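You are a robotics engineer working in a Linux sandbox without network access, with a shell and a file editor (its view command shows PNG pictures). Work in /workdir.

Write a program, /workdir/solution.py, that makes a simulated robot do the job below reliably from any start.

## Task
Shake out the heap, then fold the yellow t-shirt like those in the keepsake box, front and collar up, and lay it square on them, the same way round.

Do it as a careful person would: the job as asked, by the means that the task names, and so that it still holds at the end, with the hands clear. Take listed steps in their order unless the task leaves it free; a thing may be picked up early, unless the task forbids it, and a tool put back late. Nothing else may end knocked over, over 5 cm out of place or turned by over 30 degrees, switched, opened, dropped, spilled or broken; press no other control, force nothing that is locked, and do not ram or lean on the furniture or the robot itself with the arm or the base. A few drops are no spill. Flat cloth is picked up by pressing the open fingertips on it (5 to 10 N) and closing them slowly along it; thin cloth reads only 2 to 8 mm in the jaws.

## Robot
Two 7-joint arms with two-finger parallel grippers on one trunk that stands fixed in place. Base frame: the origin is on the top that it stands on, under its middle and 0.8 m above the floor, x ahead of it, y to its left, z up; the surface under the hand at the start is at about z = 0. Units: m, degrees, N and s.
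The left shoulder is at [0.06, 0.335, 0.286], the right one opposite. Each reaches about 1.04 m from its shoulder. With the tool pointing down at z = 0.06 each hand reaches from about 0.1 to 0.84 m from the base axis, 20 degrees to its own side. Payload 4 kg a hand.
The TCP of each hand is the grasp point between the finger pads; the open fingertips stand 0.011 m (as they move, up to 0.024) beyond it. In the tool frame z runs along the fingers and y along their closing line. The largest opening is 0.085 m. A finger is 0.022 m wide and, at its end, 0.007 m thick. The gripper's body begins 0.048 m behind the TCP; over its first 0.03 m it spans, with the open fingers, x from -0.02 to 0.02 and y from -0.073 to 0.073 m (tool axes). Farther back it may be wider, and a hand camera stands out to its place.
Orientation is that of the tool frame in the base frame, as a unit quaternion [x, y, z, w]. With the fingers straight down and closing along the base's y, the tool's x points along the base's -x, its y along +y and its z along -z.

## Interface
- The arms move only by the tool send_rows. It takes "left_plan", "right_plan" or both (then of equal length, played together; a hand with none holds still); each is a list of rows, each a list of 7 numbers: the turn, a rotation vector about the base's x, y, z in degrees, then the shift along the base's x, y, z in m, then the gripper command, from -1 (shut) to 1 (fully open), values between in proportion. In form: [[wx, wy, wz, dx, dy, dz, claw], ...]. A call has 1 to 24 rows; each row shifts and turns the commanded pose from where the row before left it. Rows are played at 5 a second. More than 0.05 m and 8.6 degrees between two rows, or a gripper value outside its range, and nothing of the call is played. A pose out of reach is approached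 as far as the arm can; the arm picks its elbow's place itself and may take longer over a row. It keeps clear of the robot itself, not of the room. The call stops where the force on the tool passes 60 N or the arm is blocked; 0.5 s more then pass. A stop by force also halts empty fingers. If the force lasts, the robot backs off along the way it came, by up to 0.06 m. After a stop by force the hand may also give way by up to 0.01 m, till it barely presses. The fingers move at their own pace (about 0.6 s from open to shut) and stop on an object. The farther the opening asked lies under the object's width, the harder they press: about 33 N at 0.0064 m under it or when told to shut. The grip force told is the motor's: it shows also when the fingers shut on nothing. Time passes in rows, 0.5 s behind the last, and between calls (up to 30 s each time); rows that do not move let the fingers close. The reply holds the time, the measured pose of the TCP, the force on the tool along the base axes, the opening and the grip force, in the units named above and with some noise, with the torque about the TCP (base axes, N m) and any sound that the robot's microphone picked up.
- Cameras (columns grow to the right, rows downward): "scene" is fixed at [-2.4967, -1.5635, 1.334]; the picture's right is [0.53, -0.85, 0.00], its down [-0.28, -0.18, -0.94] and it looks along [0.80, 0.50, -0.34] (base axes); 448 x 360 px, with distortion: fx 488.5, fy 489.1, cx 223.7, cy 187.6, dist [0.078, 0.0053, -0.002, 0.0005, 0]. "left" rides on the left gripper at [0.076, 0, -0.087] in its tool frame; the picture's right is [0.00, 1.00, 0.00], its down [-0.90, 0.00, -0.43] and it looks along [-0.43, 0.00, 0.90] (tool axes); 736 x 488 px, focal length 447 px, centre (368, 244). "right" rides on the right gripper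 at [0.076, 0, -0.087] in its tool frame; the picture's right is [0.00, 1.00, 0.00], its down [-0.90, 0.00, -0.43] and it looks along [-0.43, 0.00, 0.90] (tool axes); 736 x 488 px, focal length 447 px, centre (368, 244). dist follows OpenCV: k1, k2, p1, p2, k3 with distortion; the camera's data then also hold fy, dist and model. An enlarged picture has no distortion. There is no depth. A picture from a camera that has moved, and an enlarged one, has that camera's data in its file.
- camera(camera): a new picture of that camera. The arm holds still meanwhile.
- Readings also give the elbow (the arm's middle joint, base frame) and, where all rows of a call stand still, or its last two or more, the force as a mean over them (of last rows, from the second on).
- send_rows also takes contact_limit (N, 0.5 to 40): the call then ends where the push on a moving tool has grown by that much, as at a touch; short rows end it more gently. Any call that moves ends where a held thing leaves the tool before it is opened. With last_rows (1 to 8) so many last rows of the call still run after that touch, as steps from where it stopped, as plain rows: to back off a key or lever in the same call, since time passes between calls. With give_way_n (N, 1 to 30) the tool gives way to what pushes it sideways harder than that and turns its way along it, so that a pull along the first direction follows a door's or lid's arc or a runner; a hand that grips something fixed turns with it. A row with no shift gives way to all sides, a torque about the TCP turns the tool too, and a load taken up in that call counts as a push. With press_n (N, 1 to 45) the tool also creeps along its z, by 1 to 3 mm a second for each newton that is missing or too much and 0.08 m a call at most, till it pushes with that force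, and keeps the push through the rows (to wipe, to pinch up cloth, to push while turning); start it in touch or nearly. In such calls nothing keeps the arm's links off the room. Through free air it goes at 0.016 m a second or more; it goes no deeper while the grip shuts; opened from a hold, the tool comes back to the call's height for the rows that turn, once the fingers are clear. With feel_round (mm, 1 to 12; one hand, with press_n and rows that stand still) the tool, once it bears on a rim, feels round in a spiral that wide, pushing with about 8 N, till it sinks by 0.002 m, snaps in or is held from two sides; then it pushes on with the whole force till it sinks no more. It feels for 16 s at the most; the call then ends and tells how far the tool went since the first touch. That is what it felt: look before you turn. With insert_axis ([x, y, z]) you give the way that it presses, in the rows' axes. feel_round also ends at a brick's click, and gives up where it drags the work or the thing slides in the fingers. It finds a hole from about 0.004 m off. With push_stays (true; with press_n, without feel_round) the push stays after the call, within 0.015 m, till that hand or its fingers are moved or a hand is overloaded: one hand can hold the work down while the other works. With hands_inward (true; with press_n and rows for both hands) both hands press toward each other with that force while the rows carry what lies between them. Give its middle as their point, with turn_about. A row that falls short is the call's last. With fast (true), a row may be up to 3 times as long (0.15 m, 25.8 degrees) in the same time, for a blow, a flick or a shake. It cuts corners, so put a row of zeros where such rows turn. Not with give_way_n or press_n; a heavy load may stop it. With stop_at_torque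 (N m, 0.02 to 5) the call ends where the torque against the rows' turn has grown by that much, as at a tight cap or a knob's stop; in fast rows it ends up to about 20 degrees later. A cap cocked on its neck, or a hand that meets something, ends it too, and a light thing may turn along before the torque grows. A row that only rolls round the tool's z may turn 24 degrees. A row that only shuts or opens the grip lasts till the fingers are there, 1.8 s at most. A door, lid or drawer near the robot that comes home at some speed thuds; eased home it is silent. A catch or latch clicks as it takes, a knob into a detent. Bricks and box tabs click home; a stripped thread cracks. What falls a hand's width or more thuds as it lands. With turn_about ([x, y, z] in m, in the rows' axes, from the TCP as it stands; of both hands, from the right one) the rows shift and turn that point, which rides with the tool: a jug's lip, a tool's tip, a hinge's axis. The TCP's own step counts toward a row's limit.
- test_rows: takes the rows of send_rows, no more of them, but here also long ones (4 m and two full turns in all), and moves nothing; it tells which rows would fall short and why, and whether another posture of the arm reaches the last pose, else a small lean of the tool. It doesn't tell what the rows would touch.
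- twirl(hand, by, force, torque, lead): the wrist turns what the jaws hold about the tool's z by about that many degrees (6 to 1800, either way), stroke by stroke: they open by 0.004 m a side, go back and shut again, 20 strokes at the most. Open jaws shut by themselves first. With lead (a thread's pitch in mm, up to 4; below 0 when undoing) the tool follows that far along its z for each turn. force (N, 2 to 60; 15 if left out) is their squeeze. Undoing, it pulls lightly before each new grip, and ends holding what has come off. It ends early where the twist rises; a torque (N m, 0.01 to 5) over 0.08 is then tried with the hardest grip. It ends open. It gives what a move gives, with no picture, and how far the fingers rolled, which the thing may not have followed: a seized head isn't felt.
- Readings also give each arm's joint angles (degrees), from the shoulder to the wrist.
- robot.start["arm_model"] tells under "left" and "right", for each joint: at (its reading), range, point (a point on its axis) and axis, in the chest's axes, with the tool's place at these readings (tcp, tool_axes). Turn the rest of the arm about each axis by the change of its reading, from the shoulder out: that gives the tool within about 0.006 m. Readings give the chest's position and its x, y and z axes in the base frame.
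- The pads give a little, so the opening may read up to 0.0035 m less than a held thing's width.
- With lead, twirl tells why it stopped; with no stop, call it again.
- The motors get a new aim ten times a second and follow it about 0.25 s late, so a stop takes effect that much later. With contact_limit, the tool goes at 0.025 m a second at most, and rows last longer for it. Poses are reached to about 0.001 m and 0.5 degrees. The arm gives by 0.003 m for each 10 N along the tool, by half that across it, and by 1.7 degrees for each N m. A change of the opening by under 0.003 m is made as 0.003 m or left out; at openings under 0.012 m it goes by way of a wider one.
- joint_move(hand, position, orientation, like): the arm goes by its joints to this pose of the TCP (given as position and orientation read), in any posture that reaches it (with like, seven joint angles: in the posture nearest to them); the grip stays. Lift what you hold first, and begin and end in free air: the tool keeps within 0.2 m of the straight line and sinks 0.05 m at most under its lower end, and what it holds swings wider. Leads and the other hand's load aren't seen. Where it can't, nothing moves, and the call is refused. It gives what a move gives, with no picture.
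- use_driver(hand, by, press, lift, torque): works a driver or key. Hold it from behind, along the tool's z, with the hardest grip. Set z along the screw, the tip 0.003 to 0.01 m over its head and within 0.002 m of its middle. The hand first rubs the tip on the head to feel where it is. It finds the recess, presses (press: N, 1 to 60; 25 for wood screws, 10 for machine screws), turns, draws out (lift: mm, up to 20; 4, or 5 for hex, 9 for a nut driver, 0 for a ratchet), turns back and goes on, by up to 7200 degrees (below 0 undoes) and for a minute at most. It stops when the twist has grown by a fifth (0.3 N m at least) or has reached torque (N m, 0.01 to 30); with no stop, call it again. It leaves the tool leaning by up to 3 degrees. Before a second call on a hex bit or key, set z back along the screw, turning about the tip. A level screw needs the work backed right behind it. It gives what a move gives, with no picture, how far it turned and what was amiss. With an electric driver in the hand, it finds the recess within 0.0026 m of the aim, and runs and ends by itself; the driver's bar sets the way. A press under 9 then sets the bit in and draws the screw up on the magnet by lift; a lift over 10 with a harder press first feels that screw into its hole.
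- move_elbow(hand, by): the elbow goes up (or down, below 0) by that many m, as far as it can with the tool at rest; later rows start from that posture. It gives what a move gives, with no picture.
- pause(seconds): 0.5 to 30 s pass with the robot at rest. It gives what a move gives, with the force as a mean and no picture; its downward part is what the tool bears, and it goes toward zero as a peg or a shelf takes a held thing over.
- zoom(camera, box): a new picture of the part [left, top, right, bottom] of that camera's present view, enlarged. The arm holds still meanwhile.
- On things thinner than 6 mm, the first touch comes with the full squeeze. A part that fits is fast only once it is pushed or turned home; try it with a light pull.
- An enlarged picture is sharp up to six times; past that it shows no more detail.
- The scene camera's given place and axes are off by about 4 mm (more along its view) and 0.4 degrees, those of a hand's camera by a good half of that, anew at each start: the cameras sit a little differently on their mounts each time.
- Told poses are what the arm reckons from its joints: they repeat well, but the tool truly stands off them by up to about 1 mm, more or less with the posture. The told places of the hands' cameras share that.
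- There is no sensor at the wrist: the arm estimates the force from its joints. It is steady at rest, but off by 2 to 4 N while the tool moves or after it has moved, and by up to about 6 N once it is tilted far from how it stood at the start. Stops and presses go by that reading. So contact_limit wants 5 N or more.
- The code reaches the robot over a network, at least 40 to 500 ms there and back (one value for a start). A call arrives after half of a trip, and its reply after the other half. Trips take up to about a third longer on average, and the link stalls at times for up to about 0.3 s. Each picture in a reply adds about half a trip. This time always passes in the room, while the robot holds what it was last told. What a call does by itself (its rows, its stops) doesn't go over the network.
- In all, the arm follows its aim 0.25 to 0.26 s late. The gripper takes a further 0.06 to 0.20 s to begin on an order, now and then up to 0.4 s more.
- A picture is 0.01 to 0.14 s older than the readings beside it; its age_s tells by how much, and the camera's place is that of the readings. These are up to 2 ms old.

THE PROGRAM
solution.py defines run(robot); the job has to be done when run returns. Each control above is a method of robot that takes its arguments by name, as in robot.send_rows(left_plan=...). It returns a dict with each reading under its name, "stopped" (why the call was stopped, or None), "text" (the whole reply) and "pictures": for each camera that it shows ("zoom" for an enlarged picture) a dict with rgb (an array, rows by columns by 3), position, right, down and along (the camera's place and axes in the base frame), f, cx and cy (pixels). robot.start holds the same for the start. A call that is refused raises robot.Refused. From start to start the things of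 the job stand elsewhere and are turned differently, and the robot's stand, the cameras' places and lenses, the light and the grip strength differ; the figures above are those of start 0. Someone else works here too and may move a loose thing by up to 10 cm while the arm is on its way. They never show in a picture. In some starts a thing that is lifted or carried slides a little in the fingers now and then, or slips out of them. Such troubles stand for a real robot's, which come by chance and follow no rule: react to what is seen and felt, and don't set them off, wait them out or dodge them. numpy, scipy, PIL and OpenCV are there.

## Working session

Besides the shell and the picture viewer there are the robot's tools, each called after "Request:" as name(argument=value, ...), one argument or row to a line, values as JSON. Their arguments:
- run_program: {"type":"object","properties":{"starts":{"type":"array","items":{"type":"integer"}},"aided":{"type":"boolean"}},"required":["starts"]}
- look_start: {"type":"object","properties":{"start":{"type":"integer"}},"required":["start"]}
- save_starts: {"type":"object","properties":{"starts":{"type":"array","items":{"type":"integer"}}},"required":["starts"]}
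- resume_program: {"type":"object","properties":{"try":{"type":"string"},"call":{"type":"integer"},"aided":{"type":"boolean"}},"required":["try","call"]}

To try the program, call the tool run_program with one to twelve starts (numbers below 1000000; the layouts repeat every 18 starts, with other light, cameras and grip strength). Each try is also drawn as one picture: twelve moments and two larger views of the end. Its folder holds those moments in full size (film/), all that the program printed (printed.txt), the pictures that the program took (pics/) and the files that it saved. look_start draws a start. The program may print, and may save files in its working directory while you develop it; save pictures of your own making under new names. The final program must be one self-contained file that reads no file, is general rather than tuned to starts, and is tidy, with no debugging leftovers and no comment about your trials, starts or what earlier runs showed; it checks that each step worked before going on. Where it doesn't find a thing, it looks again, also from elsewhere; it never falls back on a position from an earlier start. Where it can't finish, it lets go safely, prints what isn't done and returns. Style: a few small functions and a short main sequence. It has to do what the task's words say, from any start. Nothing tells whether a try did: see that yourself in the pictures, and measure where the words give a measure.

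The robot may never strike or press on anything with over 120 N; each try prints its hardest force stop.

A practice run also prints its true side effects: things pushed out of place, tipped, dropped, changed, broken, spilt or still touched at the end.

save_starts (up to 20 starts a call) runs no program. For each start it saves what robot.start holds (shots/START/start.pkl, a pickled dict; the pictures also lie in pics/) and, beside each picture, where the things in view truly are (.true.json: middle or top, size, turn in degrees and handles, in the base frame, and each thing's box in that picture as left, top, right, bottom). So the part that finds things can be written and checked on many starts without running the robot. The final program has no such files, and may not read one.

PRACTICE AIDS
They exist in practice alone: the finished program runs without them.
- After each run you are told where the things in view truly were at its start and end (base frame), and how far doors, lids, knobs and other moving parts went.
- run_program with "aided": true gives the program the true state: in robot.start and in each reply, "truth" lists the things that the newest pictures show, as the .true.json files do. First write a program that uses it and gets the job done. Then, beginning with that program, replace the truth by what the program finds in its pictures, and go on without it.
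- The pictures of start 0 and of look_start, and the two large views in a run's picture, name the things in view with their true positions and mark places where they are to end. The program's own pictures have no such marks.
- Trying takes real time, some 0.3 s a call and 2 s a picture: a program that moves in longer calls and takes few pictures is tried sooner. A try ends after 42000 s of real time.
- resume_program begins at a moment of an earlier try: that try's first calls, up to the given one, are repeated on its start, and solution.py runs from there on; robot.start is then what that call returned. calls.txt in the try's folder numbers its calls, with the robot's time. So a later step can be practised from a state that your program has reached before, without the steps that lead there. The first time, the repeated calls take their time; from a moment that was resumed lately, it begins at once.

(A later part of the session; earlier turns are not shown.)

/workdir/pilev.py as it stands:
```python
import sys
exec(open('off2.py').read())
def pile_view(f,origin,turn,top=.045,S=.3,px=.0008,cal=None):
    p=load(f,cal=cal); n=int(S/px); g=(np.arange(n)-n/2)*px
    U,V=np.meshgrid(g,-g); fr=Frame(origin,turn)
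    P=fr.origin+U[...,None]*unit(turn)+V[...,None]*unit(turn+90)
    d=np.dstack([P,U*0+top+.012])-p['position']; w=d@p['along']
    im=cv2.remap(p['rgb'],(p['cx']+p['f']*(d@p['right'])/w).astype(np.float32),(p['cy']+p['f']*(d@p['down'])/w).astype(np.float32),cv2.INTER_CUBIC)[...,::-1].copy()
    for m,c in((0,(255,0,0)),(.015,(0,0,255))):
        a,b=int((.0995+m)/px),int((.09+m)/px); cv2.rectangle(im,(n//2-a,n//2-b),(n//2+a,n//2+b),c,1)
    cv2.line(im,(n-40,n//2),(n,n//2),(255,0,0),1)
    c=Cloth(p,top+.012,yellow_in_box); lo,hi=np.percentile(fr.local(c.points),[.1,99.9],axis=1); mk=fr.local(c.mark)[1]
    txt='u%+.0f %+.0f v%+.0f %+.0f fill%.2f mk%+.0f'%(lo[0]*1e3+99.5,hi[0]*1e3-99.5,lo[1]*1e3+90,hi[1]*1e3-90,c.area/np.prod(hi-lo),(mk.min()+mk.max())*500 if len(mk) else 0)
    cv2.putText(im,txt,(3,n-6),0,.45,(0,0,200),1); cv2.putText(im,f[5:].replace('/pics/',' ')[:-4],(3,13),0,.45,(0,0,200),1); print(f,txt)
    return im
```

Request:
run_program(
  starts=[300,301,302,303,304,305,306,307,308,309,314,315],
)

```text
start 300: the program ran to its end; ended at 255 s after 108 calls; force stops 0; side effects: none; picture: runs/038_start300/film.png
truly, at the start (base frame, m): small yellow t-shirt middle [0.106, 0.168, 0.023], its own corners (two of the hem, then the upper outer ends) [[0.186, 0.211, 0.002], [0.102, 0.248, 0.015], [0.028, 0.237, 0.011], [0.168, 0.08, 0.001]], the middle of its top edge [-0.006, 0.171, 0.015], 24% lying open; label printer z key middle [0.484, 0.651, 0.029], slid to -0.0 (shut 0.0, open 0.003); label printer print key middle [0.484, 0.597, 0.029], slid to -0.0 (shut 0.0, open 0.003); label printer y key middle [0.484, 0.673, 0.029], slid to -0.0 (shut 0.0, open 0.003); label printer r key middle [0.511, 0.628, 0.029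], slid to -0.0 (shut 0.0, open 0.003); label printer x key middle [0.484, 0.696, 0.029], slid to -0.0 (shut 0.0, open 0.003); label printer q key middle [0.511, 0.651, 0.029], slid to -0.0 (shut 0.0, open 0.003); label printer p key middle [0.511, 0.673, 0.029], slid to -0.0 (shut 0.0, open 0.003); label printer w key middle [0.484, 0.718, 0.029], slid to -0.0 (shut 0.0, open 0.003); label printer o key middle [0.511, 0.696, 0.029], slid to -0.0 (shut 0.0, open 0.003); rubber stamp middle [0.42, 0.51, 0.039], turned 90.0 degrees; label printer i key middle [0.538, 0.628, 0.029], slid to -0.0 (shut 0.0, open 0.003); label printer h key middle [0.538, 0.651, 0.029], slid to -0.0 (shut 0.0, open 0.003); label printer delete key middle [0.538, 0.597, 0.029], slid to -0.0 (shut 0.0, open 0.003); label printer g key middle [0.538, 0.673, 0.029], slid to -0.0 (shut 0.0, open 0.003); label printer n key middle [0.511, 0.718, 0.029], slid to -0.0 (shut 0.0, open 0.003)
truly, at the end (base frame, m): small yellow t-shirt middle [0.081, 0.52, 0.058], its own corners (two of the hem, then the upper outer ends) [[0.167, 0.523, 0.046], [0.135, 0.468, 0.058], [0.112, 0.548, 0.055], [0.082, 0.527, 0.046]], the middle of its top edge [0.179, 0.53, 0.06], 27% lying open; folded blue t-shirt middle [0.082, 0.525, 0.034], turned -90.0 degrees; folded pink t-shirt middle [0.076, 0.518, 0.014], turned -93.0 degrees; keepsake box middle [0.078, 0.52, 0.012], turned -90.0 degrees; embossing press lever middle [0.676, 0.16, 0.118], turned to -0.0 degrees (shut 0.0, open 48.0); embossing press middle [0.647, 0.16, 0.036], turned -90.0 degrees; loan card middle [0.28, 0.5, 0.001], turned -180.0 degrees; lease middle [0.05, 0.83, 0.0], its own corners [[0.155, 0.979, 0.0], [-0.055, 0.978, 0.0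], [-0.055, 0.681, 0.0], [0.155, 0.682, 0.0]], 100% lying open; booklet stapler lever middle [0.67, -0.08, 0.102], turned to -0.0 degrees (shut 0.0, open 48.0); ink pad middle [0.32, 0.63, 0.008], turned -90.0 degrees
truly, parts that move: label printer z key slides from 0 (shut) to 3 (open) mm: -0 at the start, -0 to -0 on the way, -0 at the end; label printer print key slides from 0 (shut) to 3 (open) mm: -0 at the start, -0 to -0 on the way, -0 at the end; label printer y key slides from 0 (shut) to 3 (open) mm: -0 at the start, -0 to -0 on the way, -0 at the end; label printer r key slides from 0 (shut) to 3 (open) mm: -0 at the start, -0 to -0 on the way, -0 at the end; label printer x key slides from 0 (shut) to 3 (open) mm: -0 at the start, -0 to -0 on the way, -0 at the end; label printer q key slides from 0 (shut) to 3 (open) mm: -0 at the start, -0 to -0 on the way, -0 at the end; label printer p key slides from 0 (shut) to 3 (open) mm: -0 at the start, -0 to -0 on the way, -0 at the end; label printer w key slides from 0 (shut) to 3 (open) mm: -0 at the start, -0 to -0 on the way, -0 at the end
The yellow t-shirt lies folded on the pile.

start 301: the program ran to its end; ended at 252 s after 109 calls; force stops 0; side effects: none; picture: runs/038_start301/film.png
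truly, at the start (base frame, m): small yellow t-shirt middle [0.124, 0.188, 0.023], its own corners (two of the hem, then the upper outer ends) [[0.198, 0.241, 0.002], [0.11, 0.268, 0.015], [0.038, 0.247, 0.011], [0.196, 0.109, 0.001]], the middle of its top edge [0.012, 0.177, 0.015], 24% lying open; rubber stamp middle [0.42, 0.51, 0.039], turned 90.0 degrees; embossing press lever middle [0.676, 0.16, 0.118], turned to -0.0 degrees (shut 0.0, open 48.0); booklet stapler lever middle [0.67, -0.08, 0.102], turned to -0.0 degrees (shut 0.0, open 48.0); loan card middle [0.28, 0.5, 0.001], turned -180.0 degrees; label printer print key middle [0.484, 0.597, 0.029], slid to -0.0 (shut 0.0, open 0.003); label printer delete key middle [0.538, 0.597, 0.029], slid to -0.0 (shut 0.0, open 0.003); label printer r key middle [0.511, 0.628, 0.029], slid to -0.0 (shut 0.0, open 0.003); ink pad middle [0.32, 0.63, 0.008], turned -90.0 degrees; label printer z key middle [0.484, 0.651, 0.029], slid to -0.0 (shut 0.0, open 0.003); staple strip middle [0.46, -0.24, 0.003], turned 90.0 degrees; booklet stapler middle [0.648, -0.08, 0.034], turned -90.0 degrees; embossing press middle [0.647, 0.16, 0.036], turned -90.0 degrees; staple strip middle [0.49, -0.24, 0.003], turned 90.0 degrees; label printer q key middle [0.511, 0.651, 0.029], slid to -0.0 (shut 0.0, open 0.003); label printer i key middle [0.538, 0.628, 0.029], slid to -0.0 (shut 0.0, open 0.003)
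truly, at the end (base frame, m): small yellow t-shirt middle [0.077, 0.526, 0.06], its own corners (two of the hem, then the upper outer ends) [[0.156, 0.54, 0.046], [0.136, 0.495, 0.054], [0.099, 0.565, 0.063], [0.107, 0.518, 0.046]], the middle of its top edge [0.176, 0.522, 0.046], 27% lying open; folded blue t-shirt middle [0.081, 0.525, 0.034], turned -90.0 degrees; folded pink t-shirt middle [0.075, 0.518, 0.014], turned -92.0 degrees; keepsake box middle [0.078, 0.52, 0.012], turned -90.0 degrees; embossing press lever middle [0.676, 0.16, 0.118], turned to -0.0 degrees (shut 0.0, open 48.0); embossing press middle [0.647, 0.16, 0.036], turned -90.0 degrees; loan card middle [0.28, 0.5, 0.001], turned -180.0 degrees; lease middle [0.05, 0.83, 0.0], its own corners [[0.155, 0.979, 0.0], [-0.055, 0.978, 0.0], [-0.055, 0.681, 0.0], [0.155, 0.682, 0.0]], 100% lying open; booklet stapler lever middle [0.67, -0.08, 0.102], turned to -0.0 degrees (shut 0.0, open 48.0)
truly, parts that move: embossing press lever turns from 0 (shut) to 48 (open) degrees: -0 at the start, -0 to -0 on the way, -0 at the end; booklet stapler lever turns from 0 (shut) to 48 (open) degrees: -0 at the start, -0 to -0 on the way, -0 at the end; label printer print key slides from 0 (shut) to 3 (open) mm: -0 at the start, -0 to -0 on the way, -0 at the end; label printer delete key slides from 0 (shut) to 3 (open) mm: -0 at the start, -0 to -0 on the way, -0 at the end; label printer r key slides from 0 (shut) to 3 (open) mm: -0 at the start, -0 to -0 on the way, -0 at the end; label printer z key slides from 0 (shut) to 3 (open) mm: -0 at the start, -0 to -0 on the way, -0 at the end; label printer q key slides from 0 (shut) to 3 (open) mm: -0 at the start, -0 to -0 on the way, -0 at the end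; label printer i key slides from 0 (shut) to 3 (open) mm: -0 at the start, -0 to -0 on the way, -0 at the end
The yellow t-shirt lies folded on the pile.

start 302: the program ran to its end; ended at 291 s after 115 calls; force stops 0; side effects: none; picture: runs/038_start302/film.png
truly, at the start (base frame, m): small yellow t-shirt middle [0.054, -0.177, 0.023], its own corners (two of the hem, then the upper outer ends) [[-0.032, -0.209, 0.002], [0.046, -0.257, 0.015], [0.121, -0.257, 0.011], [0.005, -0.081, 0.001]], the middle of its top edge [0.164, -0.196, 0.015], 24% lying open
truly, at the end (base frame, m): small yellow t-shirt middle [0.018, -0.575, 0.059], its own corners (two of the hem, then the upper outer ends) [[-0.061, -0.592, 0.046], [-0.051, -0.558, 0.055], [0.011, -0.618, 0.06], [-0.009, -0.579, 0.046]], the middle of its top edge [-0.075, -0.564, 0.049], 27% lying open; folded blue t-shirt middle [0.019, -0.575, 0.034], turned 90.0 degrees; folded pink t-shirt middle [0.025, -0.568, 0.014], turned 87.0 degrees; keepsake box middle [0.022, -0.57, 0.012], turned 90.0 degrees; embossing press lever middle [-0.576, -0.21, 0.118], turned to -0.0 degrees (shut 0.0, open 48.0); loan card middle [-0.18, -0.55, 0.001], turned 0.0 degrees; lease middle [0.05, -0.88, 0.0], its own corners [[-0.055, -1.028, 0.0], [0.155, -1.029, 0.0], [0.155, -0.732, 0.0], [-0.055, -0.731, 0.0]], 100% lying open; booklet stapler lever middle [-0.57, 0.03, 0.102], turned to -0.0 degrees (shut 0.0, open 48.0); embossing press middle [-0.548, -0.21, 0.036], turned 90.0 degrees; ink pad middle [-0.22, -0.68, 0.008], turned 90.0 degrees
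truly, parts that move: embossing press lever turns from 0 (shut) to 48 (open) degrees: -0 at the start, -0 to -0 on the way, -0 at the end; hole punch lever turns from 0 (shut) to 48 (open) degrees: -0 at the start, -0 to -0 on the way, -0 at the end; label printer print key slides from 0 (shut) to 3 (open) mm: -0 at the start, -0 to -0 on the way, -0 at the end; label printer delete key slides from 0 (shut) to 3 (open) mm: -0 at the start, -0 to -0 on the way, -0 at the end; label printer r key slides from 0 (shut) to 3 (open) mm: -0 at the start, -0 to -0 on the way, -0 at the end; label printer z key slides from 0 (shut) to 3 (open) mm: -0 at the start, -0 to -0 on the way, -0 at the end; label printer i key slides from 0 (shut) to 3 (open) mm: -0 at the start, -0 to -0 on the way, -0 at the end; label printer q key slides from 0 (shut) to 3 (open) mm: -0 at the start, -0 to -0 on the way, -0 at the end
The yellow t-shirt lies folded on the pile.

start 303: the program ran to its end; ended at 903 s after 347 calls; force stops 0; side effects: none; picture: runs/038_start303/film.png
truly, at the start (base frame, m): small yellow t-shirt middle [0.041, -0.176, 0.023], its own corners (two of the hem, then the upper outer ends) [[-0.041, -0.215, 0.002], [0.041, -0.256, 0.015], [0.116, -0.249, 0.011], [-0.016, -0.085, 0.001]], the middle of its top edge [0.154, -0.184, 0.015], 24% lying open
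truly, at the end (base frame, m): small yellow t-shirt middle [0.023, -0.527, 0.059], its own corners (two of the hem, then the upper outer ends) [[-0.065, -0.54, 0.046], [-0.059, -0.489, 0.046], [0.009, -0.558, 0.063], [0.003, -0.529, 0.046]], the middle of its top edge [-0.073, -0.521, 0.056], 28% lying open; folded blue t-shirt middle [0.019, -0.525, 0.034], turned 90.0 degrees; folded pink t-shirt middle [0.024, -0.518, 0.014], turned 88.0 degrees; keepsake box middle [0.022, -0.52, 0.012], turned 90.0 degrees; embossing press lever middle [-0.576, -0.16, 0.118], turned to -0.0 degrees (shut 0.0, open 48.0); loan card middle [-0.18, -0.5, 0.001], turned 0.0 degrees; embossing press middle [-0.548, -0.16, 0.036], turned 90.0 degrees; lease middle [0.05, -0.83, 0.0], its own corners [[-0.055, -0.978, 0.0], [0.155, -0.979, 0.0], [0.155, -0.682, 0.0], [-0.055, -0.681, 0.0]], 100% lying open; ink pad middle [-0.22, -0.63, 0.008], turned 90.0 degrees
truly, parts that move: embossing press lever turns from 0 (shut) to 48 (open) degrees: -0 at the start, -0 to -0 on the way, -0 at the end; hole punch lever turns from 0 (shut) to 48 (open) degrees: -0 at the start, -0 to -0 on the way, -0 at the end; booklet stapler lever turns from 0 (shut) to 48 (open) degrees: -0 at the start, -0 to -0 on the way, -0 at the end; eyelet press lever turns from 0 (shut) to 48 (open) degrees: -0 at the start, -0 to -0 on the way, -0 at the end; shavings drawer slides from 0 (shut) to 52 (open) mm: 0 at the start, 0 to 0 on the way, 0 at the end; label printer print key slides from 0 (shut) to 3 (open) mm: -0 at the start, -0 to -0 on the way, -0 at the end; label printer delete key slides from 0 (shut) to 3 (open) mm: -0 at the start, -0 to -0 on the way, -0 at the end; label printer r key slides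 from 0 (shut) to 3 (open) mm: -0 at the start, -0 to -0 on the way, -0 at the end
Doing it again, because it is creased
Doing it again, because it is creased
The yellow t-shirt lies folded on the pile.

start 304: the program ran to its end; ended at 1094 s after 453 calls; force stops 0; side effects: none; picture: runs/038_start304/film.png
truly, at the start (base frame, m): small yellow t-shirt middle [0.14, 0.136, 0.023], its own corners (two of the hem, then the upper outer ends) [[0.231, 0.124, 0.002], [0.185, 0.203, 0.015], [0.118, 0.238, 0.011], [0.139, 0.028, 0.001]], the middle of its top edge [0.051, 0.204, 0.015], 24% lying open; label printer print key middle [0.484, 0.597, 0.029], slid to -0.0 (shut 0.0, open 0.003); rubber stamp middle [0.42, 0.51, 0.039], turned 90.0 degrees; label printer z key middle [0.484, 0.651, 0.029], slid to -0.0 (shut 0.0, open 0.003); label printer r key middle [0.511, 0.628, 0.029], slid to -0.0 (shut 0.0, open 0.003); label printer y key middle [0.484, 0.673, 0.029], slid to -0.0 (shut 0.0, open 0.003); label printer q key middle [0.511, 0.651, 0.029], slid to -0.0 (shut 0.0, open 0.003); embossing press lever middle [0.676, 0.16, 0.118], turned to -0.0 degrees (shut 0.0, open 48.0); label printer x key middle [0.484, 0.696, 0.029], slid to -0.0 (shut 0.0, open 0.003); label printer delete key middle [0.538, 0.597, 0.029], slid to -0.0 (shut 0.0, open 0.003); label printer p key middle [0.511, 0.673, 0.029], slid to -0.0 (shut 0.0, open 0.003); label printer i key middle [0.538, 0.628, 0.029], slid to -0.0 (shut 0.0, open 0.003); label printer h key middle [0.538, 0.651, 0.029], slid to -0.0 (shut 0.0, open 0.003); label printer w key middle [0.484, 0.718, 0.029], slid to -0.0 (shut 0.0, open 0.003); label printer o key middle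 [0.511, 0.696, 0.029], slid to -0.0 (shut 0.0, open 0.003); booklet stapler lever middle [0.67, -0.08, 0.102], turned to -0.0 degrees (shut 0.0, open 48.0)
truly, at the end (base frame, m): small yellow t-shirt middle [0.083, 0.531, 0.059], its own corners (two of the hem, then the upper outer ends) [[0.158, 0.562, 0.046], [0.138, 0.504, 0.05], [0.115, 0.559, 0.054], [0.103, 0.522, 0.046]], the middle of its top edge [0.185, 0.536, 0.042], 29% lying open; folded blue t-shirt middle [0.079, 0.526, 0.034], turned -89.0 degrees; folded pink t-shirt middle [0.075, 0.519, 0.014], turned -91.0 degrees; keepsake box middle [0.078, 0.52, 0.012], turned -90.0 degrees; embossing press lever middle [0.676, 0.16, 0.118], turned to -0.0 degrees (shut 0.0, open 48.0); embossing press middle [0.647, 0.16, 0.036], turned -90.0 degrees; loan card middle [0.28, 0.5, 0.001], turned -180.0 degrees; lease middle [0.05, 0.83, 0.0], its own corners [[0.155, 0.979, 0.0], [-0.055, 0.978, 0.0], [-0.055, 0.681, 0.0], [0.155, 0.682, 0.0]], 100% lying open; booklet stapler lever middle [0.67, -0.08, 0.102], turned to -0.0 degrees (shut 0.0, open 48.0); ink pad middle [0.32, 0.63, 0.008], turned -90.0 degrees
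truly, parts that move: label printer print key slides from 0 (shut) to 3 (open) mm: -0 at the start, -0 to -0 on the way, -0 at the end; label printer z key slides from 0 (shut) to 3 (open) mm: -0 at the start, -0 to -0 on the way, -0 at the end; label printer r key slides from 0 (shut) to 3 (open) mm: -0 at the start, -0 to -0 on the way, -0 at the end; label printer y key slides from 0 (shut) to 3 (open) mm: -0 at the start, -0 to -0 on the way, -0 at the end; label printer q key slides from 0 (shut) to 3 (open) mm: -0 at the start, -0 to -0 on the way, -0 at the end; embossing press lever turns from 0 (shut) to 48 (open) degrees: -0 at the start, -0 to -0 on the way, -0 at the end; label printer x key slides from 0 (shut) to 3 (open) mm: -0 at the start, -0 to -0 on the way, -0 at the end; label printer delete key slides from 0 (shut) to 3 (open) mm: -0 at the start, -0 to -0 on the way, -0 at the end
Doing it again, because it is creased
Trying again, because the shirt would not lie flat
Trying again, because the hem did not come to lie open
Trying again, because the hem did not come to lie open
Not done: the yellow t-shirt is not neatly folded on the pile, because it is creased.

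start 305: the program ran to its end; ended at 392 s after 153 calls; force stops 0; side effects: none; picture: runs/038_start305/film.png
truly, at the start (base frame, m): small yellow t-shirt middle [0.126, 0.149, 0.023], its own corners (two of the hem, then the upper outer ends) [[0.215, 0.133, 0.002], [0.174, 0.214, 0.015], [0.109, 0.252, 0.011], [0.118, 0.042, 0.001]], the middle of its top edge [0.04, 0.222, 0.015], 24% lying open; rubber stamp middle [0.42, 0.51, 0.039], turned 90.0 degrees; hole punch lever middle [0.688, 0.42, 0.114], turned to -0.0 degrees (shut 0.0, open 48.0); label printer print key middle [0.484, 0.597, 0.029], slid to -0.0 (shut 0.0, open 0.003); label printer delete key middle [0.538, 0.597, 0.029], slid to -0.0 (shut 0.0, open 0.003); embossing press lever middle [0.676, 0.16, 0.118], turned to -0.0 degrees (shut 0.0, open 48.0); label printer r key middle [0.511, 0.628, 0.029], slid to -0.0 (shut 0.0, open 0.003); label printer i key middle [0.538, 0.628, 0.029], slid to -0.0 (shut 0.0, open 0.003); label printer z key middle [0.484, 0.65, 0.029], slid to -0.0 (shut 0.0, open 0.003); booklet stapler lever middle [0.67, -0.08, 0.102], turned to -0.0 degrees (shut 0.0, open 48.0); label printer q key middle [0.511, 0.65, 0.029], slid to -0.0 (shut 0.0, open 0.003); tape lid middle [0.605, 0.634, 0.053], turned to -0.0 degrees (shut 0.0, open 105.0); label printer h key middle [0.538, 0.65, 0.029], slid to -0.0 (shut 0.0, open 0.003); loan card middle [0.28, 0.5, 0.001], turned -180.0 degrees; label printer y key middle [0.484, 0.673, 0.029], slid to -0.0 (shut 0.0, open 0.003); label printer p key middle [0.511, 0.673, 0.029], slid to -0.0 (shut 0.0, open 0.003)
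truly, at the end (base frame, m): small yellow t-shirt middle [0.069, 0.528, 0.059], its own corners (two of the hem, then the upper outer ends) [[0.149, 0.54, 0.046], [0.142, 0.494, 0.055], [0.082, 0.555, 0.065], [0.073, 0.533, 0.05]], the middle of its top edge [0.168, 0.539, 0.047], 27% lying open; folded blue t-shirt middle [0.079, 0.526, 0.034], turned -89.0 degrees; folded pink t-shirt middle [0.074, 0.519, 0.014], turned -92.0 degrees; keepsake box middle [0.078, 0.52, 0.012], turned -90.0 degrees; embossing press lever middle [0.676, 0.16, 0.118], turned to -0.0 degrees (shut 0.0, open 48.0); embossing press middle [0.648, 0.16, 0.036], turned -90.0 degrees; loan card middle [0.28, 0.5, 0.001], turned -180.0 degrees; lease middle [0.05, 0.83, 0.0], its own corners [[0.155, 0.979, 0.0], [-0.055, 0.979, 0.0], [-0.055, 0.682, 0.0], [0.155, 0.682, 0.0]], 100% lying open; booklet stapler lever middle [0.67, -0.08, 0.102], turned to -0.0 degrees (shut 0.0, open 48.0); ink pad middle [0.32, 0.63, 0.008], turned -90.0 degrees
truly, parts that move: hole punch lever turns from 0 (shut) to 48 (open) degrees: -0 at the start, -0 to -0 on the way, -0 at the end; label printer print key slides from 0 (shut) to 3 (open) mm: -0 at the start, -0 to -0 on the way, -0 at the end; label printer delete key slides from 0 (shut) to 3 (open) mm: -0 at the start, -0 to -0 on the way, -0 at the end; embossing press lever turns from 0 (shut) to 48 (open) degrees: -0 at the start, -0 to -0 on the way, -0 at the end; label printer r key slides from 0 (shut) to 3 (open) mm: -0 at the start, -0 to -0 on the way, -0 at the end; label printer i key slides from 0 (shut) to 3 (open) mm: -0 at the start, -0 to -0 on the way, -0 at the end; label printer z key slides from 0 (shut) to 3 (open) mm: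 -0 at the start, -0 to -0 on the way, -0 at the end; booklet stapler lever turns from 0 (shut) to 48 (open) degrees: -0 at the start, -0 to -0 on the way, -0 at the end
The yellow t-shirt lies folded on the pile.

start 306: the program ran to its end; ended at 256 s after 109 calls; force stops 0; side effects: none; picture: runs/038_start306/film.png
truly, at the start (base frame, m): small yellow t-shirt middle [0.089, 0.173, 0.023], its own corners (two of the hem, then the upper outer ends) [[0.162, 0.227, 0.002], [0.075, 0.253, 0.015], [0.003, 0.232, 0.011], [0.161, 0.094, 0.001]], the middle of its top edge [-0.023, 0.161, 0.015], 24% lying open; rubber stamp middle [0.42, 0.51, 0.039], turned 90.0 degrees; label printer print key middle [0.484, 0.597, 0.029], slid to -0.0 (shut 0.0, open 0.003); loan card middle [0.28, 0.5, 0.001], turned -180.0 degrees; label printer delete key middle [0.538, 0.597, 0.029], slid to -0.0 (shut 0.0, open 0.003); label printer r key middle [0.511, 0.628, 0.029], slid to -0.0 (shut 0.0, open 0.003); label printer z key middle [0.484, 0.651, 0.029], slid to -0.0 (shut 0.0, open 0.003); ink pad middle [0.32, 0.63, 0.008], turned -90.0 degrees; label printer q key middle [0.511, 0.651, 0.029], slid to -0.0 (shut 0.0, open 0.003); label printer i key middle [0.538, 0.628, 0.029], slid to -0.0 (shut 0.0, open 0.003); hole punch lever middle [0.688, 0.42, 0.114], turned to -0.0 degrees (shut 0.0, open 48.0); label printer y key middle [0.484, 0.673, 0.029], slid to -0.0 (shut 0.0, open 0.003); embossing press lever middle [0.676, 0.16, 0.118], turned to -0.0 degrees (shut 0.0, open 48.0); label printer h key middle [0.538, 0.651, 0.029], slid to -0.0 (shut 0.0, open 0.003); label printer p key middle [0.511, 0.673, 0.029], slid to -0.0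 (shut 0.0, open 0.003); booklet stapler lever middle [0.67, -0.08, 0.102], turned to -0.0 degrees (shut 0.0, open 48.0)
truly, at the end (base frame, m): small yellow t-shirt middle [0.076, 0.515, 0.059], its own corners (two of the hem, then the upper outer ends) [[0.155, 0.531, 0.046], [0.141, 0.492, 0.054], [0.079, 0.537, 0.066], [0.105, 0.508, 0.051]], the middle of its top edge [0.172, 0.509, 0.046], 27% lying open; folded blue t-shirt middle [0.079, 0.515, 0.034], turned -91.0 degrees; folded pink t-shirt middle [0.073, 0.508, 0.014], turned -94.0 degrees; keepsake box middle [0.074, 0.511, 0.012], turned -91.0 degrees; embossing press lever middle [0.676, 0.16, 0.118], turned to -0.0 degrees (shut 0.0, open 48.0); embossing press middle [0.647, 0.16, 0.036], turned -90.0 degrees; loan card middle [0.28, 0.5, 0.001], turned -180.0 degrees; lease middle [0.05, 0.83, 0.0], its own corners [[0.155, 0.979, 0.0], [-0.055, 0.978, 0.0], [-0.055, 0.681, 0.0], [0.155, 0.682, 0.0]], 100% lying open; booklet stapler lever middle [0.67, -0.08, 0.102], turned to -0.0 degrees (shut 0.0, open 48.0)
truly, parts that move: label printer print key slides from 0 (shut) to 3 (open) mm: -0 at the start, -0 to -0 on the way, -0 at the end; label printer delete key slides from 0 (shut) to 3 (open) mm: -0 at the start, -0 to -0 on the way, -0 at the end; label printer r key slides from 0 (shut) to 3 (open) mm: -0 at the start, -0 to -0 on the way, -0 at the end; label printer z key slides from 0 (shut) to 3 (open) mm: -0 at the start, -0 to -0 on the way, -0 at the end; label printer q key slides from 0 (shut) to 3 (open) mm: -0 at the start, -0 to -0 on the way, -0 at the end; label printer i key slides from 0 (shut) to 3 (open) mm: -0 at the start, -0 to -0 on the way, -0 at the end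; hole punch lever turns from 0 (shut) to 48 (open) degrees: -0 at the start, -0 to -0 on the way, -0 at the end; label printer y key slides from 0 (shut) to 3 (open) mm: -0 at the start, -0 to -0 on the way, -0 at the end
The yellow t-shirt lies folded on the pile.

start 307: the program ran to its end; ended at 338 s after 115 calls; force stops 0; side effects: none; picture: runs/038_start307/film.png
truly, at the start (base frame, m): small yellow t-shirt middle [0.011, -0.164, 0.023], its own corners (two of the hem, then the upper outer ends) [[-0.065, -0.214, 0.002], [0.021, -0.244, 0.015], [0.094, -0.226, 0.011], [-0.058, -0.082, 0.001]], the middle of its top edge [0.123, -0.157, 0.015], 24% lying open
truly, at the end (base frame, m): small yellow t-shirt middle [0.025, -0.524, 0.059], its own corners (two of the hem, then the upper outer ends) [[-0.068, -0.562, 0.046], [-0.05, -0.491, 0.054], [0.012, -0.557, 0.067], [0.004, -0.522, 0.046]], the middle of its top edge [-0.066, -0.521, 0.059], 27% lying open; folded blue t-shirt middle [0.019, -0.525, 0.034], turned 89.0 degrees; folded pink t-shirt middle [0.024, -0.518, 0.014], turned 87.0 degrees; keepsake box middle [0.022, -0.52, 0.012], turned 90.0 degrees; embossing press lever middle [-0.576, -0.16, 0.118], turned to -0.0 degrees (shut 0.0, open 48.0); embossing press middle [-0.548, -0.16, 0.036], turned 90.0 degrees; loan card middle [-0.18, -0.5, 0.001], turned 0.0 degrees; lease middle [0.05, -0.83, 0.0], its own corners [[-0.055, -0.979, 0.0], [0.155, -0.979, 0.0], [0.155, -0.682, 0.0], [-0.055, -0.682, 0.0]], 100% lying open
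truly, parts that move: hole punch lever turns from 0 (shut) to 48 (open) degrees: -0 at the start, -0 to -0 on the way, -0 at the end; label printer print key slides from 0 (shut) to 3 (open) mm: -0 at the start, -0 to -0 on the way, -0 at the end; label printer delete key slides from 0 (shut) to 3 (open) mm: -0 at the start, -0 to -0 on the way, -0 at the end; label printer r key slides from 0 (shut) to 3 (open) mm: -0 at the start, -0 to -0 on the way, -0 at the end; label printer z key slides from 0 (shut) to 3 (open) mm: -0 at the start, -0 to -0 on the way, -0 at the end; label printer i key slides from 0 (shut) to 3 (open) mm: -0 at the start, -0 to -0 on the way, -0 at the end; label printer q key slides from 0 (shut) to 3 (open) mm: -0 at the start, -0 to -0 on the way, -0 at the end; label printer y key slides from 0 (shut) to 3 (open) mm: -0 at the start, -0 to -0 on the way, -0 at the end
The yellow t-shirt lies folded on the pile.

start 308: the program ran to its end; ended at 296 s after 115 calls; force stops 0; side effects: none; picture: runs/038_start308/film.png
truly, at the start (base frame, m): small yellow t-shirt middle [-0.03, -0.184, 0.023], its own corners (two of the hem, then the upper outer ends) [[-0.116, -0.215, 0.002], [-0.039, -0.264, 0.015], [0.036, -0.264, 0.011], [-0.078, -0.088, 0.001]], the middle of its top edge [0.08, -0.204, 0.015], 24% lying open
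truly, at the end (base frame, m): small yellow t-shirt middle [0.021, -0.525, 0.061], its own corners (two of the hem, then the upper outer ends) [[-0.063, -0.542, 0.046], [-0.026, -0.482, 0.051], [0.007, -0.557, 0.062], [0.0, -0.536, 0.045]], the middle of its top edge [-0.072, -0.524, 0.053], 27% lying open; folded blue t-shirt middle [0.021, -0.526, 0.034], turned 91.0 degrees; folded pink t-shirt middle [0.026, -0.519, 0.014], turned 89.0 degrees; keepsake box middle [0.022, -0.52, 0.012], turned 90.0 degrees; embossing press lever middle [-0.576, -0.16, 0.118], turned to -0.0 degrees (shut 0.0, open 48.0); loan card middle [-0.18, -0.5, 0.001], turned 0.0 degrees; embossing press middle [-0.548, -0.16, 0.036], turned 90.0 degrees; lease middle [0.05, -0.83, 0.0], its own corners [[-0.055, -0.979, 0.0], [0.155, -0.979, 0.0], [0.155, -0.682, 0.0], [-0.055, -0.682, 0.0]], 100% lying open; ink pad middle [-0.22, -0.63, 0.008], turned 90.0 degrees
truly, parts that move: embossing press lever turns from 0 (shut) to 48 (open) degrees: -0 at the start, -0 to -0 on the way, -0 at the end; hole punch lever turns from 0 (shut) to 48 (open) degrees: -0 at the start, -0 to -0 on the way, -0 at the end; booklet stapler lever turns from 0 (shut) to 48 (open) degrees: -0 at the start, -0 to -0 on the way, -0 at the end; eyelet press lever turns from 0 (shut) to 48 (open) degrees: -0 at the start, -0 to -0 on the way, -0 at the end; shavings drawer slides from 0 (shut) to 52 (open) mm: 0 at the start, 0 to 0 on the way, 0 at the end; label printer print key slides from 0 (shut) to 3 (open) mm: -0 at the start, -0 to -0 on the way, -0 at the end; tape lid turns from 0 (shut) to 105 (open) degrees: -0 at the start, -0 to -0 on the way, -0 at the end; label printer switch turns from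 0 (shut) to 24 (open) degrees: 0 at the start, 0 to 0 on the way, 0 at the end
The yellow t-shirt lies folded on the pile.

start 309: the program ran to its end; ended at 587 s after 225 calls; force stops 0; side effects: none; picture: runs/038_start309/film.png
truly, at the start (base frame, m): small yellow t-shirt middle [-0.009, -0.164, 0.023], its own corners (two of the hem, then the upper outer ends) [[-0.083, -0.218, 0.002], [0.005, -0.244, 0.015], [0.077, -0.223, 0.011], [-0.081, -0.085, 0.001]], the middle of its top edge [0.103, -0.153, 0.015], 24% lying open
truly, at the end (base frame, m): small yellow t-shirt middle [0.033, -0.527, 0.059], its own corners (two of the hem, then the upper outer ends) [[-0.033, -0.526, 0.046], [-0.023, -0.503, 0.059], [0.018, -0.538, 0.065], [0.013, -0.516, 0.047]], the middle of its top edge [-0.074, -0.541, 0.046], 27% lying open; folded blue t-shirt middle [0.02, -0.525, 0.034], turned 91.0 degrees; folded pink t-shirt middle [0.025, -0.518, 0.014], turned 88.0 degrees; keepsake box middle [0.022, -0.52, 0.012], turned 90.0 degrees; embossing press lever middle [-0.576, -0.16, 0.118], turned to -0.0 degrees (shut 0.0, open 48.0); lease middle [0.05, -0.83, 0.0], its own corners [[-0.055, -0.979, 0.0], [0.155, -0.979, 0.0], [0.155, -0.682, 0.0], [-0.055, -0.682, 0.0]], 100% lying open; embossing press middle [-0.548, -0.16, 0.036], turned 90.0 degrees; loan card middle [-0.18, -0.5, 0.001], turned 0.0 degrees
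truly, parts that move: embossing press lever turns from 0 (shut) to 48 (open) degrees: -0 at the start, -0 to -0 on the way, -0 at the end; hole punch lever turns from 0 (shut) to 48 (open) degrees: -0 at the start, -0 to -0 on the way, -0 at the end; label printer print key slides from 0 (shut) to 3 (open) mm: -0 at the start, -0 to -0 on the way, -0 at the end; label printer delete key slides from 0 (shut) to 3 (open) mm: -0 at the start, -0 to -0 on the way, -0 at the end; label printer r key slides from 0 (shut) to 3 (open) mm: -0 at the start, -0 to -0 on the way, -0 at the end; label printer i key slides from 0 (shut) to 3 (open) mm: -0 at the start, -0 to -0 on the way, -0 at the end; label printer q key slides from 0 (shut) to 3 (open) mm: -0 at the start, -0 to -0 on the way, -0 at the end; label printer y key slides from 0 (shut) to 3 (open) mm: -0 at the start, -0 to -0 on the way, -0 at the end
Trying again, because the hem did not come to lie open
Trying again, because the hem did not come to lie open
The yellow t-shirt lies folded on the pile.

start 314: the program ran to its end; ended at 471 s after 190 calls; force stops 0; side effects: none; picture: runs/038_start314/film.png
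truly, at the start (base frame, m): small yellow t-shirt middle [0.123, 0.156, 0.023], its own corners (two of the hem, then the upper outer ends) [[0.211, 0.18, 0.002], [0.138, 0.235, 0.015], [0.063, 0.241, 0.011], [0.163, 0.056, 0.001]], the middle of its top edge [0.014, 0.184, 0.015], 24% lying open; rubber stamp middle [0.42, 0.51, 0.039], turned 90.0 degrees; label printer print key middle [0.484, 0.597, 0.029], slid to -0.0 (shut 0.0, open 0.003); label printer delete key middle [0.538, 0.597, 0.029], slid to -0.0 (shut 0.0, open 0.003); label printer r key middle [0.511, 0.628, 0.029], slid to -0.0 (shut 0.0, open 0.003); label printer z key middle [0.484, 0.651, 0.029], slid to -0.0 (shut 0.0, open 0.003); label printer i key middle [0.538, 0.628, 0.029], slid to -0.0 (shut 0.0, open 0.003); label printer q key middle [0.511, 0.651, 0.029], slid to -0.0 (shut 0.0, open 0.003); hole punch lever middle [0.688, 0.42, 0.114], turned to -0.0 degrees (shut 0.0, open 48.0); tape lid middle [0.605, 0.634, 0.053], turned to -0.0 degrees (shut 0.0, open 105.0); label printer y key middle [0.484, 0.673, 0.029], slid to -0.0 (shut 0.0, open 0.003); label printer h key middle [0.538, 0.651, 0.029], slid to -0.0 (shut 0.0, open 0.003); label printer p key middle [0.511, 0.673, 0.029], slid to -0.0 (shut 0.0, open 0.003); label printer g key middle [0.538, 0.673, 0.029], slid to -0.0 (shut 0.0, open 0.003); label printer x key middle [0.484, 0.696, 0.029], slid to -0.0 (shut 0.0, open 0.003); label printer o key middle [0.511, 0.696, 0.029], slid to -0.0 (shut 0.0, open 0.003)
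truly, at the end (base frame, m): small yellow t-shirt middle [0.074, 0.527, 0.061], its own corners (two of the hem, then the upper outer ends) [[0.14, 0.534, 0.046], [0.144, 0.503, 0.055], [0.097, 0.553, 0.073], [0.07, 0.516, 0.046]], the middle of its top edge [0.172, 0.535, 0.046], 26% lying open; folded blue t-shirt middle [0.081, 0.525, 0.034], turned -91.0 degrees; folded pink t-shirt middle [0.075, 0.518, 0.014], turned -93.0 degrees; keepsake box middle [0.078, 0.52, 0.012], turned -90.0 degrees; embossing press lever middle [0.676, 0.16, 0.118], turned to -0.0 degrees (shut 0.0, open 48.0); embossing press middle [0.647, 0.16, 0.036], turned -90.0 degrees; loan card middle [0.28, 0.5, 0.001], turned -180.0 degrees; lease middle [0.05, 0.83, 0.0], its own corners [[0.155, 0.979, 0.0], [-0.055, 0.978, 0.0], [-0.055, 0.681, 0.0], [0.155, 0.682, 0.0]], 100% lying open; booklet stapler lever middle [0.67, -0.08, 0.102], turned to -0.0 degrees (shut 0.0, open 48.0); ink pad middle [0.32, 0.63, 0.008], turned -90.0 degrees
truly, parts that move: label printer print key slides from 0 (shut) to 3 (open) mm: -0 at the start, -0 to -0 on the way, -0 at the end; label printer delete key slides from 0 (shut) to 3 (open) mm: -0 at the start, -0 to -0 on the way, -0 at the end; label printer r key slides from 0 (shut) to 3 (open) mm: -0 at the start, -0 to -0 on the way, -0 at the end; label printer z key slides from 0 (shut) to 3 (open) mm: -0 at the start, -0 to -0 on the way, -0 at the end; label printer i key slides from 0 (shut) to 3 (open) mm: -0 at the start, -0 to -0 on the way, -0 at the end; label printer q key slides from 0 (shut) to 3 (open) mm: -0 at the start, -0 to -0 on the way, -0 at the end; hole punch lever turns from 0 (shut) to 48 (open) degrees: -0 at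 the start, -0 to -0 on the way, -0 at the end; tape lid turns from 0 (shut) to 105 (open) degrees: -0 at the start, -0 to -0 on the way, -0 at the end
Trying again, because a move fell short (stopped in row 2 (left hand): the held thing left the tool; the commanded pose is now the measured one)
The yellow t-shirt lies folded on the pile.

start 315: the program ran to its end; ended at 540 s after 209 calls; force stops 0; side effects: none; picture: runs/038_start315/film.png
truly, at the start (base frame, m): small yellow t-shirt middle [0.079, 0.144, 0.023], its own corners (two of the hem, then the upper outer ends) [[0.162, 0.183, 0.002], [0.08, 0.224, 0.015], [0.006, 0.217, 0.011], [0.136, 0.052, 0.001]], the middle of its top edge [-0.033, 0.153, 0.015], 24% lying open; tape lid middle [0.555, 0.634, 0.053], turned to -0.0 degrees (shut 0.0, open 105.0); label printer delete key middle [0.488, 0.597, 0.029], slid to -0.0 (shut 0.0, open 0.003); label printer print key middle [0.434, 0.597, 0.029], slid to -0.0 (shut 0.0, open 0.003); label printer r key middle [0.461, 0.628, 0.029], slid to -0.0 (shut 0.0, open 0.003); label printer i key middle [0.488, 0.628, 0.029], slid to -0.0 (shut 0.0, open 0.003); label printer q key middle [0.461, 0.651, 0.029], slid to -0.0 (shut 0.0, open 0.003); label printer h key middle [0.488, 0.651, 0.029], slid to -0.0 (shut 0.0, open 0.003); label printer z key middle [0.434, 0.651, 0.029], slid to -0.0 (shut 0.0, open 0.003); label printer p key middle [0.461, 0.673, 0.029], slid to -0.0 (shut 0.0, open 0.003); label printer g key middle [0.488, 0.673, 0.029], slid to -0.0 (shut 0.0, open 0.003); label printer y key middle [0.434, 0.673, 0.029], slid to -0.0 (shut 0.0, open 0.003); label printer o key middle [0.461, 0.696, 0.029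], slid to -0.0 (shut 0.0, open 0.003); label printer f key middle [0.488, 0.696, 0.029], slid to -0.0 (shut 0.0, open 0.003); label printer x key middle [0.434, 0.696, 0.029], slid to -0.0 (shut 0.0, open 0.003); rubber stamp middle [0.37, 0.51, 0.039], turned 90.0 degrees
truly, at the end (base frame, m): small yellow t-shirt middle [0.027, 0.525, 0.061], its own corners (two of the hem, then the upper outer ends) [[0.094, 0.544, 0.046], [0.085, 0.479, 0.06], [0.032, 0.555, 0.066], [0.066, 0.521, 0.046]], the middle of its top edge [0.123, 0.528, 0.046], 26% lying open; folded blue t-shirt middle [0.03, 0.525, 0.034], turned -90.0 degrees; folded pink t-shirt middle [0.025, 0.518, 0.014], turned -92.0 degrees; embossing press lever middle [0.626, 0.16, 0.118], turned to -0.0 degrees (shut 0.0, open 48.0); keepsake box middle [0.028, 0.52, 0.012], turned -90.0 degrees; embossing press middle [0.597, 0.16, 0.036], turned -90.0 degrees; booklet stapler lever middle [0.62, -0.08, 0.102], turned to -0.0 degrees (shut 0.0, open 48.0); loan card middle [0.23, 0.5, 0.001], turned -180.0 degrees; lease middle [0.0, 0.83, 0.0], its own corners [[0.105, 0.979, 0.0], [-0.105, 0.978, 0.0], [-0.105, 0.681, 0.0], [0.105, 0.682, 0.0]], 100% lying open; booklet stapler middle [0.598, -0.08, 0.034], turned -90.0 degrees; ink pad middle [0.27, 0.63, 0.008], turned -90.0 degrees; rubber stamp middle [0.37, 0.51, 0.039], turned 90.0 degrees
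truly, parts that move: tape lid turns from 0 (shut) to 105 (open) degrees: -0 at the start, -0 to -0 on the way, -0 at the end; label printer delete key slides from 0 (shut) to 3 (open) mm: -0 at the start, -0 to -0 on the way, -0 at the end; label printer print key slides from 0 (shut) to 3 (open) mm: -0 at the start, -0 to -0 on the way, -0 at the end; label printer r key slides from 0 (shut) to 3 (open) mm: -0 at the start, -0 to -0 on the way, -0 at the end; label printer i key slides from 0 (shut) to 3 (open) mm: -0 at the start, -0 to -0 on the way, -0 at the end; label printer q key slides from 0 (shut) to 3 (open) mm: -0 at the start, -0 to -0 on the way, -0 at the end; label printer h key slides from 0 (shut) to 3 (open) mm: -0 at the start, -0 to -0 on the way, -0 at the end; label printer z key slides from 0 (shut) to 3 (open) mm: -0 at the start, -0 to -0 on the way, -0 at the end
Doing it again, because it is creased
The yellow t-shirt lies folded on the pile.
```

```bash
cd /workdir && ls && python3 lays.py '038*' && ls tries 2>/dev/null | tail -30
```

```text
axis.py
axis2.py
boxseg.py
chk.py
chk35.py
crease.py
d0.py
d1.py
d2.py
d3.py
d4.py
dev.py
diag.py
diag2.py
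diag3.py
e1.py
e10.py
e11.py
e12.py
e13.py
e14.py
e15.py
e16.py
e17.py
e18.py
e19.py
e2.py
e20.py
e3.py
e4.py
e5.py
e6.py
e7.py
e8.py
e9.py
edges.py
expo.py
finals.py
flats.py
flats2.py
gaps.py
halves.py
huestat.py
kin.py
lays.py
lg.sh
lib.py
lowchk.py
lowv.py
markchk.py
mk.sh
mk2.sh
mont.py
my
names.py
nohem.py
notflat.py
off.py
off2.py
p1_motion.py
p2_vision.py
p3_steps.py
pics
pilev.py
post.py
printrule.py
reach.py
regress.py
runs
scat.py
seg2.py
segchk.py
shots
sidechk.py
skew.py
slv.py
solution.py
ss.py
st.py
start0
sumr.sh
sweep.py
t.py
t2.py
tops.py
vedge.py
view.py
runs/038_start300/pics/140_left.png u+7 +6 v+0 -13 fill0.93 mk-2
    +v [69, 72, 77, 76] -v [-85, -86, -91] rough 0.07 None
runs/038_start301/pics/139_left.png u+3 -3 v+5 +2 fill0.92 mk-5
    +v [67, 81, 89, 93] -v [-81, -83, -86] rough 0.07 None
runs/038_start302/pics/146_right.png u+6 +1 v+5 +0 fill0.92 mk-2
    +v [63, 77, 86, 90] -v [-83, -84, -85] rough 0.04 None
runs/038_start303/pics/148_right.png u-9 -7 v+2 -6 fill0.91 mk-9
    +v [85, 83, 78, 80] -v [-86, -86, -88] rough 0.11 it is creased
runs/038_start303/pics/291_right.png u+2 +1 v-3 -5 fill0.89 mk-10
    +v [69, 77, 85, 86] -v [-82, -89, -94] rough 0.17 it is creased
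runs/038_start303/pics/400_right.png u+2 +1 v-0 +8 fill0.91 mk-4
    +v [86, 92, 95, 99] -v [-84, -85, -91] rough 0.09 None
runs/038_start304/pics/144_left.png u-7 +11 v+1 -2 fill0.90 mk-11
    +v [75, 80, 89, 86] -v [-86, -86, -86] rough 0.13 it is creased
runs/038_start304/pics/510_left.png u+6 +11 v+5 +9 fill0.91 mk+1
    +v [83, 90, 97, 99] -v [-78, -84, -86] rough 0.10 it is creased
runs/038_start305/pics/190_left.png u-10 -3 v+4 -1 fill0.90 mk+11
    +v [78, 83, 86, 88] -v [-83, -83, -81] rough 0.06 None
runs/038_start306/pics/140_left.png u+5 +6 v+3 -5 fill0.94 mk+0
    +v [77, 80, 84, 84] -v [-84, -87, -86] rough 0.07 None
runs/038_start307/pics/148_right.png u+2 -6 v-2 -5 fill0.94 mk-3
    +v [80, 81, 82, 87] -v [-81, -88, -93] rough 0.10 None
runs/038_start308/pics/148_right.png u+9 -1 v-1 +6 fill0.90 mk-8
    +v [61, 87, 92, 95] -v [-84, -87, -91] rough 0.06 None
runs/038_start309/pics/269_right.png u-8 +6 v+8 -4 fill0.93 mk+11
    +v [82, 84, 85, 83] -v [-82, -80, -83] rough 0.04 None
runs/038_start314/pics/231_left.png u-1 +0 v+4 -12 fill0.92 mk-2
    +v [75, 76, 74, 78] -v [-79, -83, -85] rough 0.05 None
runs/038_start315/pics/139_left.png u-3 +4 v+3 +7 fill0.93 mk-1
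    +v [88, 91, 95, 98] -v [-85, -87, -84] rough 0.11 it is creased
runs/038_start315/pics/253_left.png u-1 +1 v+5 -5 fill0.92 mk+2
    +v [69, 74, 83, 86] -v [-82, -84, -85] rough 0.08 None
```

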